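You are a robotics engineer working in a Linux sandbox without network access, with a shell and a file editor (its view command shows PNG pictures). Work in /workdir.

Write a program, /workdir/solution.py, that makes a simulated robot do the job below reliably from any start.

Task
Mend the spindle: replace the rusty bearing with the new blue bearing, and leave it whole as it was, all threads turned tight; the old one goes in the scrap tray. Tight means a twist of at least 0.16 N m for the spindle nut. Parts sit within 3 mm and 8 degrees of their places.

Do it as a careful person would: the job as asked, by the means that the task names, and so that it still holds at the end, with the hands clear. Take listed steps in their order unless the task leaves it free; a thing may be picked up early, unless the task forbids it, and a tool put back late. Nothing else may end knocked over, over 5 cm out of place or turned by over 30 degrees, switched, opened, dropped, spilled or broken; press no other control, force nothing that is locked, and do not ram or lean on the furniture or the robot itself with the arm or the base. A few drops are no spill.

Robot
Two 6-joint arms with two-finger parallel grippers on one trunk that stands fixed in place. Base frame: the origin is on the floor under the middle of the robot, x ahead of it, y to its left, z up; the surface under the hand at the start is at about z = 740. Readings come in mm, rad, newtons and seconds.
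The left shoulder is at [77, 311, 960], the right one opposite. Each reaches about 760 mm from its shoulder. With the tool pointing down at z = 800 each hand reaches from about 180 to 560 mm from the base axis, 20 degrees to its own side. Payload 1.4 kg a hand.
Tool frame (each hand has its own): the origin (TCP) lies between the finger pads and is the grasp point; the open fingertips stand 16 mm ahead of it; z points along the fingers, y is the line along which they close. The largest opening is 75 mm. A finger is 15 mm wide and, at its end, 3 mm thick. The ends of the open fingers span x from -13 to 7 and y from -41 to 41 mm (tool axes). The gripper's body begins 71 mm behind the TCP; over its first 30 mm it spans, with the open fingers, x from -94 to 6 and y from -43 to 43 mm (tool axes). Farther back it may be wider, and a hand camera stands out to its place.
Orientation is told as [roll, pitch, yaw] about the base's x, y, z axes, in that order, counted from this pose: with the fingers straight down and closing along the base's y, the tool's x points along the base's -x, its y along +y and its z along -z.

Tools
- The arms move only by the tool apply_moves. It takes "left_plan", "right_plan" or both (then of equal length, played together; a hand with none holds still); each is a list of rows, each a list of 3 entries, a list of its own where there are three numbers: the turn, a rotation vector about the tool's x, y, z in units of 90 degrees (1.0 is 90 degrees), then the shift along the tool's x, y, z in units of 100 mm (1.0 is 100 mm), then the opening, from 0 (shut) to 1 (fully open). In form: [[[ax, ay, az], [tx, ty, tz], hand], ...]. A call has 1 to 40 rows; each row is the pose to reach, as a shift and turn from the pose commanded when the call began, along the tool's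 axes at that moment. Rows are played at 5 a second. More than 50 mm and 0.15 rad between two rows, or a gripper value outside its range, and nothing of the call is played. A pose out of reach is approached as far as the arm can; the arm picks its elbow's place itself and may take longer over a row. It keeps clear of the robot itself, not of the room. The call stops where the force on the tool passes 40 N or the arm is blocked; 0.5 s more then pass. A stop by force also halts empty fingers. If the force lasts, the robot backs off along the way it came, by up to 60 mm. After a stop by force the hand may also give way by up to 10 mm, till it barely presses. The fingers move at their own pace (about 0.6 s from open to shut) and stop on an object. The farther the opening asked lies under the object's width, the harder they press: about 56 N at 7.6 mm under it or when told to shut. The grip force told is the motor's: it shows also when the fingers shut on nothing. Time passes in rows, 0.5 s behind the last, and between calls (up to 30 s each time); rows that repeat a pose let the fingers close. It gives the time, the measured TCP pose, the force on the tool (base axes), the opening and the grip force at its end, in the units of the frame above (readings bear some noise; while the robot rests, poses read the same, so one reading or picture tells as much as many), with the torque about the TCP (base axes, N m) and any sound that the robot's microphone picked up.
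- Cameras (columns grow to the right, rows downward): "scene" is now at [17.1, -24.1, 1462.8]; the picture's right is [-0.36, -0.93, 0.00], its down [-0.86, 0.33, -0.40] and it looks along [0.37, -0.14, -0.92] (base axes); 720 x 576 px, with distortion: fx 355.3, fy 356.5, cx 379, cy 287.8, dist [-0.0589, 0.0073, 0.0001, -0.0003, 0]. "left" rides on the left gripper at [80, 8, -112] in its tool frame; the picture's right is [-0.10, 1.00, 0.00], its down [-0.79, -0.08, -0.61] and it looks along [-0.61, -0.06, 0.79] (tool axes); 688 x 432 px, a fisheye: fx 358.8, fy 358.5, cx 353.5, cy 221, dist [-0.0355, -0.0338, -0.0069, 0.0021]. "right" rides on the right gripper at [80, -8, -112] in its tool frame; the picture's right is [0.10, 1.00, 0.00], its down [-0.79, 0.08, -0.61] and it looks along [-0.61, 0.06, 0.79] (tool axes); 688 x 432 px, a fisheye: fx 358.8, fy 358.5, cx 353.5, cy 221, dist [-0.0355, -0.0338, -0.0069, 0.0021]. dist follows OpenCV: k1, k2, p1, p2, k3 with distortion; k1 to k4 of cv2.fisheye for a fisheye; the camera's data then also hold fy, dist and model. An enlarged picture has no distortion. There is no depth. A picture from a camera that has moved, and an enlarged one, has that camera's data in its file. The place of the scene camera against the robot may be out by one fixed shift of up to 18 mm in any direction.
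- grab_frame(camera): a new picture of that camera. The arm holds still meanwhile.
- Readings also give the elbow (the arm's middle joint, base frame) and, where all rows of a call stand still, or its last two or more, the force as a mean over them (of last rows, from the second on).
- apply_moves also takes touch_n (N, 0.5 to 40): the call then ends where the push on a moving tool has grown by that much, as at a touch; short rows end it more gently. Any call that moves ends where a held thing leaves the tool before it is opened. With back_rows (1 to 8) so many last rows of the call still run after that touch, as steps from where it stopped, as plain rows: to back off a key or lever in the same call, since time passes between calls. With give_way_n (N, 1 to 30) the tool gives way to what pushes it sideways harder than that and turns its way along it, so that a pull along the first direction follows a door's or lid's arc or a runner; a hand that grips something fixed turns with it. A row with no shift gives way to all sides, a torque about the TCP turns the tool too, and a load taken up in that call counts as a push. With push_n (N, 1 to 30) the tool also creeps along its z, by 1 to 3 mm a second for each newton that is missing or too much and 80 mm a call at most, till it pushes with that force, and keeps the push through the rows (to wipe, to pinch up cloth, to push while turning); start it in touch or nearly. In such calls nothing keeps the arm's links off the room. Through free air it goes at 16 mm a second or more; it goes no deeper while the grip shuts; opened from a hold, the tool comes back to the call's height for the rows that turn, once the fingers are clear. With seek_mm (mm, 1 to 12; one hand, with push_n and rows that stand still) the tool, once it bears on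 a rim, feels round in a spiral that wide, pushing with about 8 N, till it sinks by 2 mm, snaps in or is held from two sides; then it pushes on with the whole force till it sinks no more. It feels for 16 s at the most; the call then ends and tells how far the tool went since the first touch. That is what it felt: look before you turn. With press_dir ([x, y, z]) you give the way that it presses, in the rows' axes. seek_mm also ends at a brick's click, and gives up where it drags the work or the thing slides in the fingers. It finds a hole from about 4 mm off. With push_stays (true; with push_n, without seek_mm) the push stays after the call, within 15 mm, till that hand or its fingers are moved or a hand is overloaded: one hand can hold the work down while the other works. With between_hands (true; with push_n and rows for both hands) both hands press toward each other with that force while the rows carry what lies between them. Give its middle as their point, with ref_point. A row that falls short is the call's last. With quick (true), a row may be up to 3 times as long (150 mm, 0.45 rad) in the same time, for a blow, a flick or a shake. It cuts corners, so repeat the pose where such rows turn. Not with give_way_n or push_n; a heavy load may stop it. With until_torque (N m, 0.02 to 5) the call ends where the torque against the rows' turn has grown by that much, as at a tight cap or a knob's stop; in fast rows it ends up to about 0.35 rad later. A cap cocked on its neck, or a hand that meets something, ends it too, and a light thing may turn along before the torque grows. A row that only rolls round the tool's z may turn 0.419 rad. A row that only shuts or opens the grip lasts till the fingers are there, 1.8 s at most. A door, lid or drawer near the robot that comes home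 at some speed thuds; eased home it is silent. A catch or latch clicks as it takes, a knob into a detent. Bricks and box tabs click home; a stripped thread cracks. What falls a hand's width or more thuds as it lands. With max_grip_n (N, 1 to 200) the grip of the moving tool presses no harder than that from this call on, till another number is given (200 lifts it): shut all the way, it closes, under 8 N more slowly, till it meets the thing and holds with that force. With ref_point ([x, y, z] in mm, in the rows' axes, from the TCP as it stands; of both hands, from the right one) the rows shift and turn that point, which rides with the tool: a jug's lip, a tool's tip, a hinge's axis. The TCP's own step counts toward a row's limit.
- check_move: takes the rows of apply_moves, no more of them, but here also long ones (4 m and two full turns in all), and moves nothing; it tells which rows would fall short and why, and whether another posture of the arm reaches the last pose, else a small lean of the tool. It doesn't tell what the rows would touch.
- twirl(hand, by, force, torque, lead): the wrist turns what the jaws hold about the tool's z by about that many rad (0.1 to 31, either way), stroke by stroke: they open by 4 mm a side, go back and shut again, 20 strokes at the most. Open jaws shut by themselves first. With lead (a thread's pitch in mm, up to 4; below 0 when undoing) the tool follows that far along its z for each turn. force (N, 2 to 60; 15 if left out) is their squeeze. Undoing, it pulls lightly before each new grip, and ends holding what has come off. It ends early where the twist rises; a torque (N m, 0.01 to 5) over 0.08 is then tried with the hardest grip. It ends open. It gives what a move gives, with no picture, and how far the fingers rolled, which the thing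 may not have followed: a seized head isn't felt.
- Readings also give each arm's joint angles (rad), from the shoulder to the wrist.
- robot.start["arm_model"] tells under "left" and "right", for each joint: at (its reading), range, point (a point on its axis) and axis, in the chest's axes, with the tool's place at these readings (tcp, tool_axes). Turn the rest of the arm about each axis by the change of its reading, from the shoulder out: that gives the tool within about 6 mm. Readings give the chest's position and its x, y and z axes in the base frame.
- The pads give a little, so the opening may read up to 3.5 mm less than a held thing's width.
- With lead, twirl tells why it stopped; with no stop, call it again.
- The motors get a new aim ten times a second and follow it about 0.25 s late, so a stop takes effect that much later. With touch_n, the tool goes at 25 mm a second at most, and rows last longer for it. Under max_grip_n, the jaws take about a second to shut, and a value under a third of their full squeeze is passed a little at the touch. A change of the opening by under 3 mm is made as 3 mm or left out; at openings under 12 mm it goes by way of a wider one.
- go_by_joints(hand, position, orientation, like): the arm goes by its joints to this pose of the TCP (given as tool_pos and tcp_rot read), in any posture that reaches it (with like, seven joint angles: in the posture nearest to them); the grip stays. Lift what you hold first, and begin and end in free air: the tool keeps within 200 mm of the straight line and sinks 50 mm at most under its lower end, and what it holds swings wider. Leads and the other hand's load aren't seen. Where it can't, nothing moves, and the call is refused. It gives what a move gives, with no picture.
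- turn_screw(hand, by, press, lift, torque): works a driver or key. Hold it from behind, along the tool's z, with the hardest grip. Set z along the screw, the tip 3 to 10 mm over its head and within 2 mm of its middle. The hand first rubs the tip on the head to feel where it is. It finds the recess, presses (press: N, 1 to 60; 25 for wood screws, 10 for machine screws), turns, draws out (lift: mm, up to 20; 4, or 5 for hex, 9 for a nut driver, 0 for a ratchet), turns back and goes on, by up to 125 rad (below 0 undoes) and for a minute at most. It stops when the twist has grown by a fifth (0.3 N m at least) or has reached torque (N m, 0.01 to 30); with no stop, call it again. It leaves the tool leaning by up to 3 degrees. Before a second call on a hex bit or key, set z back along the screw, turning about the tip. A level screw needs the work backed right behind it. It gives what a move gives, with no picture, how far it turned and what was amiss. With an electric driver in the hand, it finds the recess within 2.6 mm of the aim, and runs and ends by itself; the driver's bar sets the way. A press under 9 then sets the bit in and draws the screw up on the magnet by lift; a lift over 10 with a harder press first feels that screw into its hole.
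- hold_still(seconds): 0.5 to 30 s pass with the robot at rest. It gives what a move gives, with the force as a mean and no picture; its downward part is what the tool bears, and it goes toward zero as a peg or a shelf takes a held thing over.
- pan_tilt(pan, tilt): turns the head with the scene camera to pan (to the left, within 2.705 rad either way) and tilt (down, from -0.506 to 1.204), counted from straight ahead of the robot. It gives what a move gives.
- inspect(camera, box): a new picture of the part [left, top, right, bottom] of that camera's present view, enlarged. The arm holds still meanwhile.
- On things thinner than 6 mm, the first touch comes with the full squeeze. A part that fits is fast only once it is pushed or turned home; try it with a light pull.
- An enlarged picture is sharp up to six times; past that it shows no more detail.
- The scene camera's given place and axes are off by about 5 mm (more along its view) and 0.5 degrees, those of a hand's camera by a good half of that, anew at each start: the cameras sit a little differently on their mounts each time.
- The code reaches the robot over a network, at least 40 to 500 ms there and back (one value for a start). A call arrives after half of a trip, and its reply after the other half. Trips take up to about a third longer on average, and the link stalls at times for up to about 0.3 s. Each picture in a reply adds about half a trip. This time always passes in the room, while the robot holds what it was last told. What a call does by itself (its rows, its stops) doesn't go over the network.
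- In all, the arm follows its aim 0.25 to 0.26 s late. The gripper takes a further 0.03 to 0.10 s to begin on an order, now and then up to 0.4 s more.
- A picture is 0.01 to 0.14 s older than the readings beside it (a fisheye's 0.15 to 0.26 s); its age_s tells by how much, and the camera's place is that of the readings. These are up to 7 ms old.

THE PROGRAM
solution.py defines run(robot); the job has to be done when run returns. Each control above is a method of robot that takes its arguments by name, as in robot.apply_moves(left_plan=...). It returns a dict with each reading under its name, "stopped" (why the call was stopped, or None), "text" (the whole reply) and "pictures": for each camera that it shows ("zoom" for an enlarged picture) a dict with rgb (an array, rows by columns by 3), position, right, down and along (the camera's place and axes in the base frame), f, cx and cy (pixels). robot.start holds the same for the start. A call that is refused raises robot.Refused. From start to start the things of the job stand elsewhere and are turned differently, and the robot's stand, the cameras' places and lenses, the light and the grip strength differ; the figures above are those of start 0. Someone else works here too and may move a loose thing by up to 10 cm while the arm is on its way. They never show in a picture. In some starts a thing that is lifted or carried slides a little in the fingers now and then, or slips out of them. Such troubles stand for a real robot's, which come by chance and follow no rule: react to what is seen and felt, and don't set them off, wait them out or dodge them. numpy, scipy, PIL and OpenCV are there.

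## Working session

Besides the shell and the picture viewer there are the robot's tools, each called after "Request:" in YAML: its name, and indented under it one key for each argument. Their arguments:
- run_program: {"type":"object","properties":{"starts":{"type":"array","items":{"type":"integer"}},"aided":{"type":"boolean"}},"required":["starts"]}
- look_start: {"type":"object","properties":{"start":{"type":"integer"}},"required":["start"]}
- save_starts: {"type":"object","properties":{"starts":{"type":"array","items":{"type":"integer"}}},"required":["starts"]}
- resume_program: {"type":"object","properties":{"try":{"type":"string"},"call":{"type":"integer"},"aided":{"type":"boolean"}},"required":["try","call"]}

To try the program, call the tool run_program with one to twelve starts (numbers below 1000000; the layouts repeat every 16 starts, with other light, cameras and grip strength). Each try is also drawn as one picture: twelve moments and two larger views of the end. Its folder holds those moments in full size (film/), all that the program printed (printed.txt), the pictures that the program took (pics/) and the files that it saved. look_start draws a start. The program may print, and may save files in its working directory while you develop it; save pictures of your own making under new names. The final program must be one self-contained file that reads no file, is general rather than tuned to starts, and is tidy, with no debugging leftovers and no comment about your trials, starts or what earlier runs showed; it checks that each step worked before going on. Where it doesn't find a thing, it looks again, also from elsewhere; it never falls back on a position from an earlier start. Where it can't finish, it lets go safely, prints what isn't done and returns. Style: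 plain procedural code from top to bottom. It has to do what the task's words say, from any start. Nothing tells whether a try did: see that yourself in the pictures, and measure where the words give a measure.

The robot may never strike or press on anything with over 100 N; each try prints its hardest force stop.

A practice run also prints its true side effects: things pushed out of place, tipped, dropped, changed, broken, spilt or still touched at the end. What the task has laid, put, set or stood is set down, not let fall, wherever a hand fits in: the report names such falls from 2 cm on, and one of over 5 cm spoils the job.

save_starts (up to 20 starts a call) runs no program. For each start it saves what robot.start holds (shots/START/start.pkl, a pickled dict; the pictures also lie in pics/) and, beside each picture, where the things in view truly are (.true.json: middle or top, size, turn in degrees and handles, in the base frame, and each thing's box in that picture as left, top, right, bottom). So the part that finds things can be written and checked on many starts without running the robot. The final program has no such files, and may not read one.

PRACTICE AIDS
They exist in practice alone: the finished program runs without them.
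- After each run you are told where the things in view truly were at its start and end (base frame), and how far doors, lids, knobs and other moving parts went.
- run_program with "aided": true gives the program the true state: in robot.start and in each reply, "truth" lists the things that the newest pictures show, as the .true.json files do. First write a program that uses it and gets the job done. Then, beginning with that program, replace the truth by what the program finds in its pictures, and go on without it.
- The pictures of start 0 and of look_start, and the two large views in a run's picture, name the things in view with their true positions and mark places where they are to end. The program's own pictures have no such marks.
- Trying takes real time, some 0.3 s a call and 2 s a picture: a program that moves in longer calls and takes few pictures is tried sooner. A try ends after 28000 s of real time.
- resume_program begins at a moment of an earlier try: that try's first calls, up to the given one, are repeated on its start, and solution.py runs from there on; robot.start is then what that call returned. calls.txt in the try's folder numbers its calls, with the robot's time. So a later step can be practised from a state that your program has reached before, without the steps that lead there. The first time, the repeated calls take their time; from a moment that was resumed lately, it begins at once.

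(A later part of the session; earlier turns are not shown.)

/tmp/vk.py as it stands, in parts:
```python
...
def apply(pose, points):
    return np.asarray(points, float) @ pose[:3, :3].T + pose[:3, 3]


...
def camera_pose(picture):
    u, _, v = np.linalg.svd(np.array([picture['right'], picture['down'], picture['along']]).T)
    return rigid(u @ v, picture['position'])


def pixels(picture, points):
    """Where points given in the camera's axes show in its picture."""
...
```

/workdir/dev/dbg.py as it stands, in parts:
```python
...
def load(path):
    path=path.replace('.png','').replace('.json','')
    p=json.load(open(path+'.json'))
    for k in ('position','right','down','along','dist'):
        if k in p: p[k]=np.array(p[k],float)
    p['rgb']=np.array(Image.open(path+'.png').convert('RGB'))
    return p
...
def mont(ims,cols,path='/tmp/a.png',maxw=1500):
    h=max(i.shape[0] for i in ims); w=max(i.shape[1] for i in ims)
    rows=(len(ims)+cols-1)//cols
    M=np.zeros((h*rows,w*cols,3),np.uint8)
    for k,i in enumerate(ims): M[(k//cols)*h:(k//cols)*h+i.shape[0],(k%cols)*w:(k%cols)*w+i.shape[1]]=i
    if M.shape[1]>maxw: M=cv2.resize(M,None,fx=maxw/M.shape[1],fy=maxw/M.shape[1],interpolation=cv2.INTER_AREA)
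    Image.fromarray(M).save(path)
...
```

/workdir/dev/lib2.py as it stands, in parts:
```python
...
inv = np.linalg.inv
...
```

Request:
run_program:
  starts: [1,2,3,10,11,12,14]
  aided: true

```text
start 1: the program ran to its end; ended at 8 s after 8 calls; force stops 0; side effects: none; picture: runs/023_start1/film.png
truly, at the start (base frame, mm): blue bearing middle [526.0, 247.0, 746.0], turned 56.0 degrees; spindle housing middle [430.0, 200.0, 807.0], turned -90.0 degrees; belt pulley middle [430.0, 200.0, 841.0], turned -90.0 degrees; spindle nut middle [430.0, 200.0, 861.0], turned -90.0 degrees; scrap tray top [510.0, -100.0, 744.0], turned -90.0 degrees; scrap tray middle [510.0, -100.0, 753.0], turned -90.0 degrees
truly, at the end (base frame, mm): blue bearing middle [526.0, 247.0, 746.0], turned 56.0 degrees; spindle housing middle [430.0, 200.0, 807.0], turned -90.0 degrees; belt pulley middle [430.0, 200.0, 841.0], turned -90.0 degrees; spindle nut middle [430.0, 200.0, 861.0], turned -90.0 degrees; scrap tray top [510.0, -100.0, 744.0], turned -90.0 degrees

start 2: the program ran to its end; ended at 6 s after 8 calls; force stops 0; side effects: none; picture: runs/023_start2/film.png
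truly, at the start (base frame, mm): blue bearing middle [427.0, 198.0, 746.0], turned 139.0 degrees; spindle housing middle [530.0, 200.0, 807.0], turned -90.0 degrees; belt pulley middle [530.0, 200.0, 841.0], turned -90.0 degrees; spindle nut middle [530.0, 200.0, 861.0], turned -90.0 degrees; scrap tray top [514.0, 55.0, 744.0], turned 179.0 degrees; scrap tray middle [514.0, 55.0, 753.0], turned 179.0 degrees
truly, at the end (base frame, mm): blue bearing middle [427.0, 198.0, 746.0], turned 139.0 degrees; spindle housing middle [530.0, 200.0, 807.0], turned -90.0 degrees; belt pulley middle [530.0, 200.0, 841.0], turned -90.0 degrees; spindle nut middle [530.0, 200.0, 861.0], turned -90.0 degrees; scrap tray top [514.0, 55.0, 744.0], turned 179.0 degrees

start 3: the program ran to its end; ended at 8 s after 8 calls; force stops 0; side effects: none; picture: runs/023_start3/film.png
truly, at the start (base frame, mm): blue bearing middle [386.0, 203.0, 746.0], turned 63.0 degrees; spindle housing middle [480.0, 250.0, 807.0], turned -90.0 degrees; belt pulley middle [480.0, 250.0, 841.0], turned -90.0 degrees; spindle nut middle [480.0, 250.0, 861.0], turned -90.0 degrees; scrap tray top [516.0, 45.0, 744.0], turned -175.0 degrees; scrap tray middle [516.0, 45.0, 753.0], turned -175.0 degrees
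truly, at the end (base frame, mm): blue bearing middle [386.0, 203.0, 746.0], turned 63.0 degrees; spindle housing middle [480.0, 250.0, 807.0], turned -90.0 degrees; belt pulley middle [480.0, 250.0, 841.0], turned -90.0 degrees; spindle nut middle [480.0, 250.0, 861.0], turned -90.0 degrees; scrap tray top [516.0, 45.0, 744.0], turned -175.0 degrees

start 10: the program ran to its end; ended at 9 s after 8 calls; force stops 0; side effects: none; picture: runs/023_start10/film.png
truly, at the start (base frame, mm): blue bearing middle [307.0, 163.0, 746.0], turned 75.0 degrees; spindle housing middle [430.0, 150.0, 807.0], turned -90.0 degrees; belt pulley middle [430.0, 150.0, 841.0], turned -90.0 degrees; spindle nut middle [430.0, 150.0, 861.0], turned -90.0 degrees; scrap tray top [406.0, -132.0, 744.0], turned -153.0 degrees; scrap tray middle [406.0, -132.0, 753.0], turned -153.0 degrees
truly, at the end (base frame, mm): blue bearing middle [307.0, 163.0, 746.0], turned 75.0 degrees; spindle housing middle [430.0, 150.0, 807.0], turned -90.0 degrees; belt pulley middle [430.0, 150.0, 841.0], turned -90.0 degrees; spindle nut middle [430.0, 150.0, 861.0], turned -90.0 degrees; scrap tray top [406.0, -132.0, 744.0], turned -153.0 degrees

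start 11: the program ran to its end; ended at 8 s after 8 calls; force stops 0; side effects: none; picture: runs/023_start11/film.png
truly, at the start (base frame, mm): blue bearing middle [429.0, -46.0, 746.0], turned 80.0 degrees; spindle housing middle [530.0, 250.0, 807.0], turned -90.0 degrees; belt pulley middle [530.0, 250.0, 841.0], turned -90.0 degrees; spindle nut middle [530.0, 250.0, 861.0], turned -90.0 degrees; scrap tray top [449.0, 113.0, 744.0], turned -169.0 degrees; scrap tray middle [449.0, 113.0, 753.0], turned -169.0 degrees
truly, at the end (base frame, mm): blue bearing middle [429.0, -46.0, 746.0], turned 80.0 degrees; spindle housing middle [530.0, 250.0, 807.0], turned -90.0 degrees; belt pulley middle [530.0, 250.0, 841.0], turned -90.0 degrees; spindle nut middle [530.0, 250.0, 861.0], turned -90.0 degrees; scrap tray top [449.0, 113.0, 744.0], turned -169.0 degrees

start 12: the program ran to its end; ended at 8 s after 8 calls; force stops 0; side effects: none; picture: runs/023_start12/film.png
truly, at the start (base frame, mm): blue bearing middle [509.0, -71.0, 746.0], turned -77.0 degrees; spindle housing middle [480.0, 200.0, 807.0], turned -90.0 degrees; belt pulley middle [480.0, 200.0, 841.0], turned -90.0 degrees; spindle nut middle [480.0, 200.0, 861.0], turned -90.0 degrees; scrap tray top [361.0, 125.0, 744.0], turned -53.0 degrees
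truly, at the end (base frame, mm): blue bearing middle [509.0, -71.0, 746.0], turned -77.0 degrees; spindle housing middle [480.0, 200.0, 807.0], turned -90.0 degrees; belt pulley middle [480.0, 200.0, 841.0], turned -90.0 degrees; spindle nut middle [480.0, 200.0, 861.0], turned -90.0 degrees; scrap tray top [361.0, 125.0, 744.0], turned -53.0 degrees

start 14: the program ran to its end; ended at 7 s after 8 calls; force stops 0; side effects: none; picture: runs/023_start14/film.png
truly, at the start (base frame, mm): blue bearing middle [417.0, 10.0, 746.0], turned 9.0 degrees; spindle housing middle [480.0, 200.0, 807.0], turned -90.0 degrees; belt pulley middle [480.0, 200.0, 841.0], turned -90.0 degrees; spindle nut middle [480.0, 200.0, 861.0], turned -90.0 degrees; scrap tray top [560.0, -100.0, 744.0], turned -90.0 degrees; scrap tray middle [560.0, -100.0, 753.0], turned -90.0 degrees
truly, at the end (base frame, mm): blue bearing middle [417.0, 10.0, 746.0], turned 9.0 degrees; spindle housing middle [480.0, 200.0, 807.0], turned -90.0 degrees; belt pulley middle [480.0, 200.0, 841.0], turned -90.0 degrees; spindle nut middle [480.0, 200.0, 861.0], turned -90.0 degrees; scrap tray top [560.0, -100.0, 744.0], turned -90.0 degrees
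```

```bash
cd /workdir; cat dev/dbg.py; cat > dev/surveys.py <<'E'
import pickle,glob,os
def survey(s):
    f=sorted(glob.glob(f'/workdir/runs/02[123]_start{s}/survey.pkl'))[-1]
    return pickle.load(open(f,'rb'))[0]
SP={0:(380,50),1:(430,200),2:(530,200),3:(480,250),4:(530,100),5:(380,100),6:(430,150),7:(480,200),8:(430,150),9:(530,150),10:(430,150),11:(530,250),12:(480,200),13:(430,50),14:(480,200),15:(430,100)}
BL={0:(273,11),1:(526,247),2:(427,198),3:(386,203),4:(556,-224),5:(445,32),6:(349,61),7:(507,-89),8:(319,76),9:(604,-10),10:(307,163),11:(429,-46),12:(509,-71),13:(317,-33),14:(417,10),15:(358,-95)}
TR={0:(432,-107,-133),1:(510,-100,-90),2:(514,55,179),3:(516,45,-175),4:(385,-54,-86),5:(460,-200,-90),6:(422,-117,-13),7:(369,81,84),8:(477,-2,113),9:(452,-153,62),10:(406,-132,-153),11:(449,113,-169),12:(361,125,-53),13:(494,-81,-13),14:(560,-100,-90),15:(510,-200,-90)}
E
cd dev; python3 - <<'E'
from dbg import *
from surveys import *
X,Y=np.meshgrid(np.arange(800,150,-2.),np.arange(600,-500,-2.),indexing='ij')
ims=[]
for s in range(16):
    p=survey(s)[0]
    uv=pixels(p,apply(np.linalg.inv(camera_pose(p)),np.stack([X,Y,740+0*X],-1))).astype(np.float32)
    ims.append(cv2.remap(p['rgb'],uv[...,0],uv[...,1],cv2.INTER_LINEAR))
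mont(ims,4)
E
```

```text
import json
from PIL import Image
from vis import *
np.set_printoptions(precision=2, suppress=True, linewidth=160)
def load(path):
    path=path.replace('.png','').replace('.json','')
    p=json.load(open(path+'.json'))
    for k in ('position','right','down','along','dist'):
        if k in p: p[k]=np.array(p[k],float)
    p['rgb']=np.array(Image.open(path+'.png').convert('RGB'))
    return p
def overlay(p,items,screens=(),gain=1.0,s=1):
    im=np.clip(255*(p['rgb']/255.)**gain,0,255).astype(np.uint8)
    if s!=1: im=cv2.resize(im,None,fx=s,fy=s,interpolation=cv2.INTER_CUBIC)
    for body,pose in items:
        scale=p['f']/np.linalg.norm(pose[:3,3])
        _,uv,_=visible_edges(p,body,pose,screens,7/scale)
        for u in uv: cv2.circle(im,tuple(np.round(((u+.5)*s-.5)*16).astype(int)),14,(255,255,0),-1,cv2.LINE_AA,4)
    return im
def mont(ims,cols,path='/tmp/a.png',maxw=1500):
    h=max(i.shape[0] for i in ims); w=max(i.shape[1] for i in ims)
    rows=(len(ims)+cols-1)//cols
    M=np.zeros((h*rows,w*cols,3),np.uint8)
    for k,i in enumerate(ims): M[(k//cols)*h:(k//cols)*h+i.shape[0],(k%cols)*w:(k%cols)*w+i.shape[1]]=i
    if M.shape[1]>maxw: M=cv2.resize(M,None,fx=maxw/M.shape[1],fy=maxw/M.shape[1],interpolation=cv2.INTER_AREA)
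    Image.fromarray(M).save(path)
def rv(T): return np.degrees(Rot.from_matrix(T[:3,:3]).as_rotvec())
```

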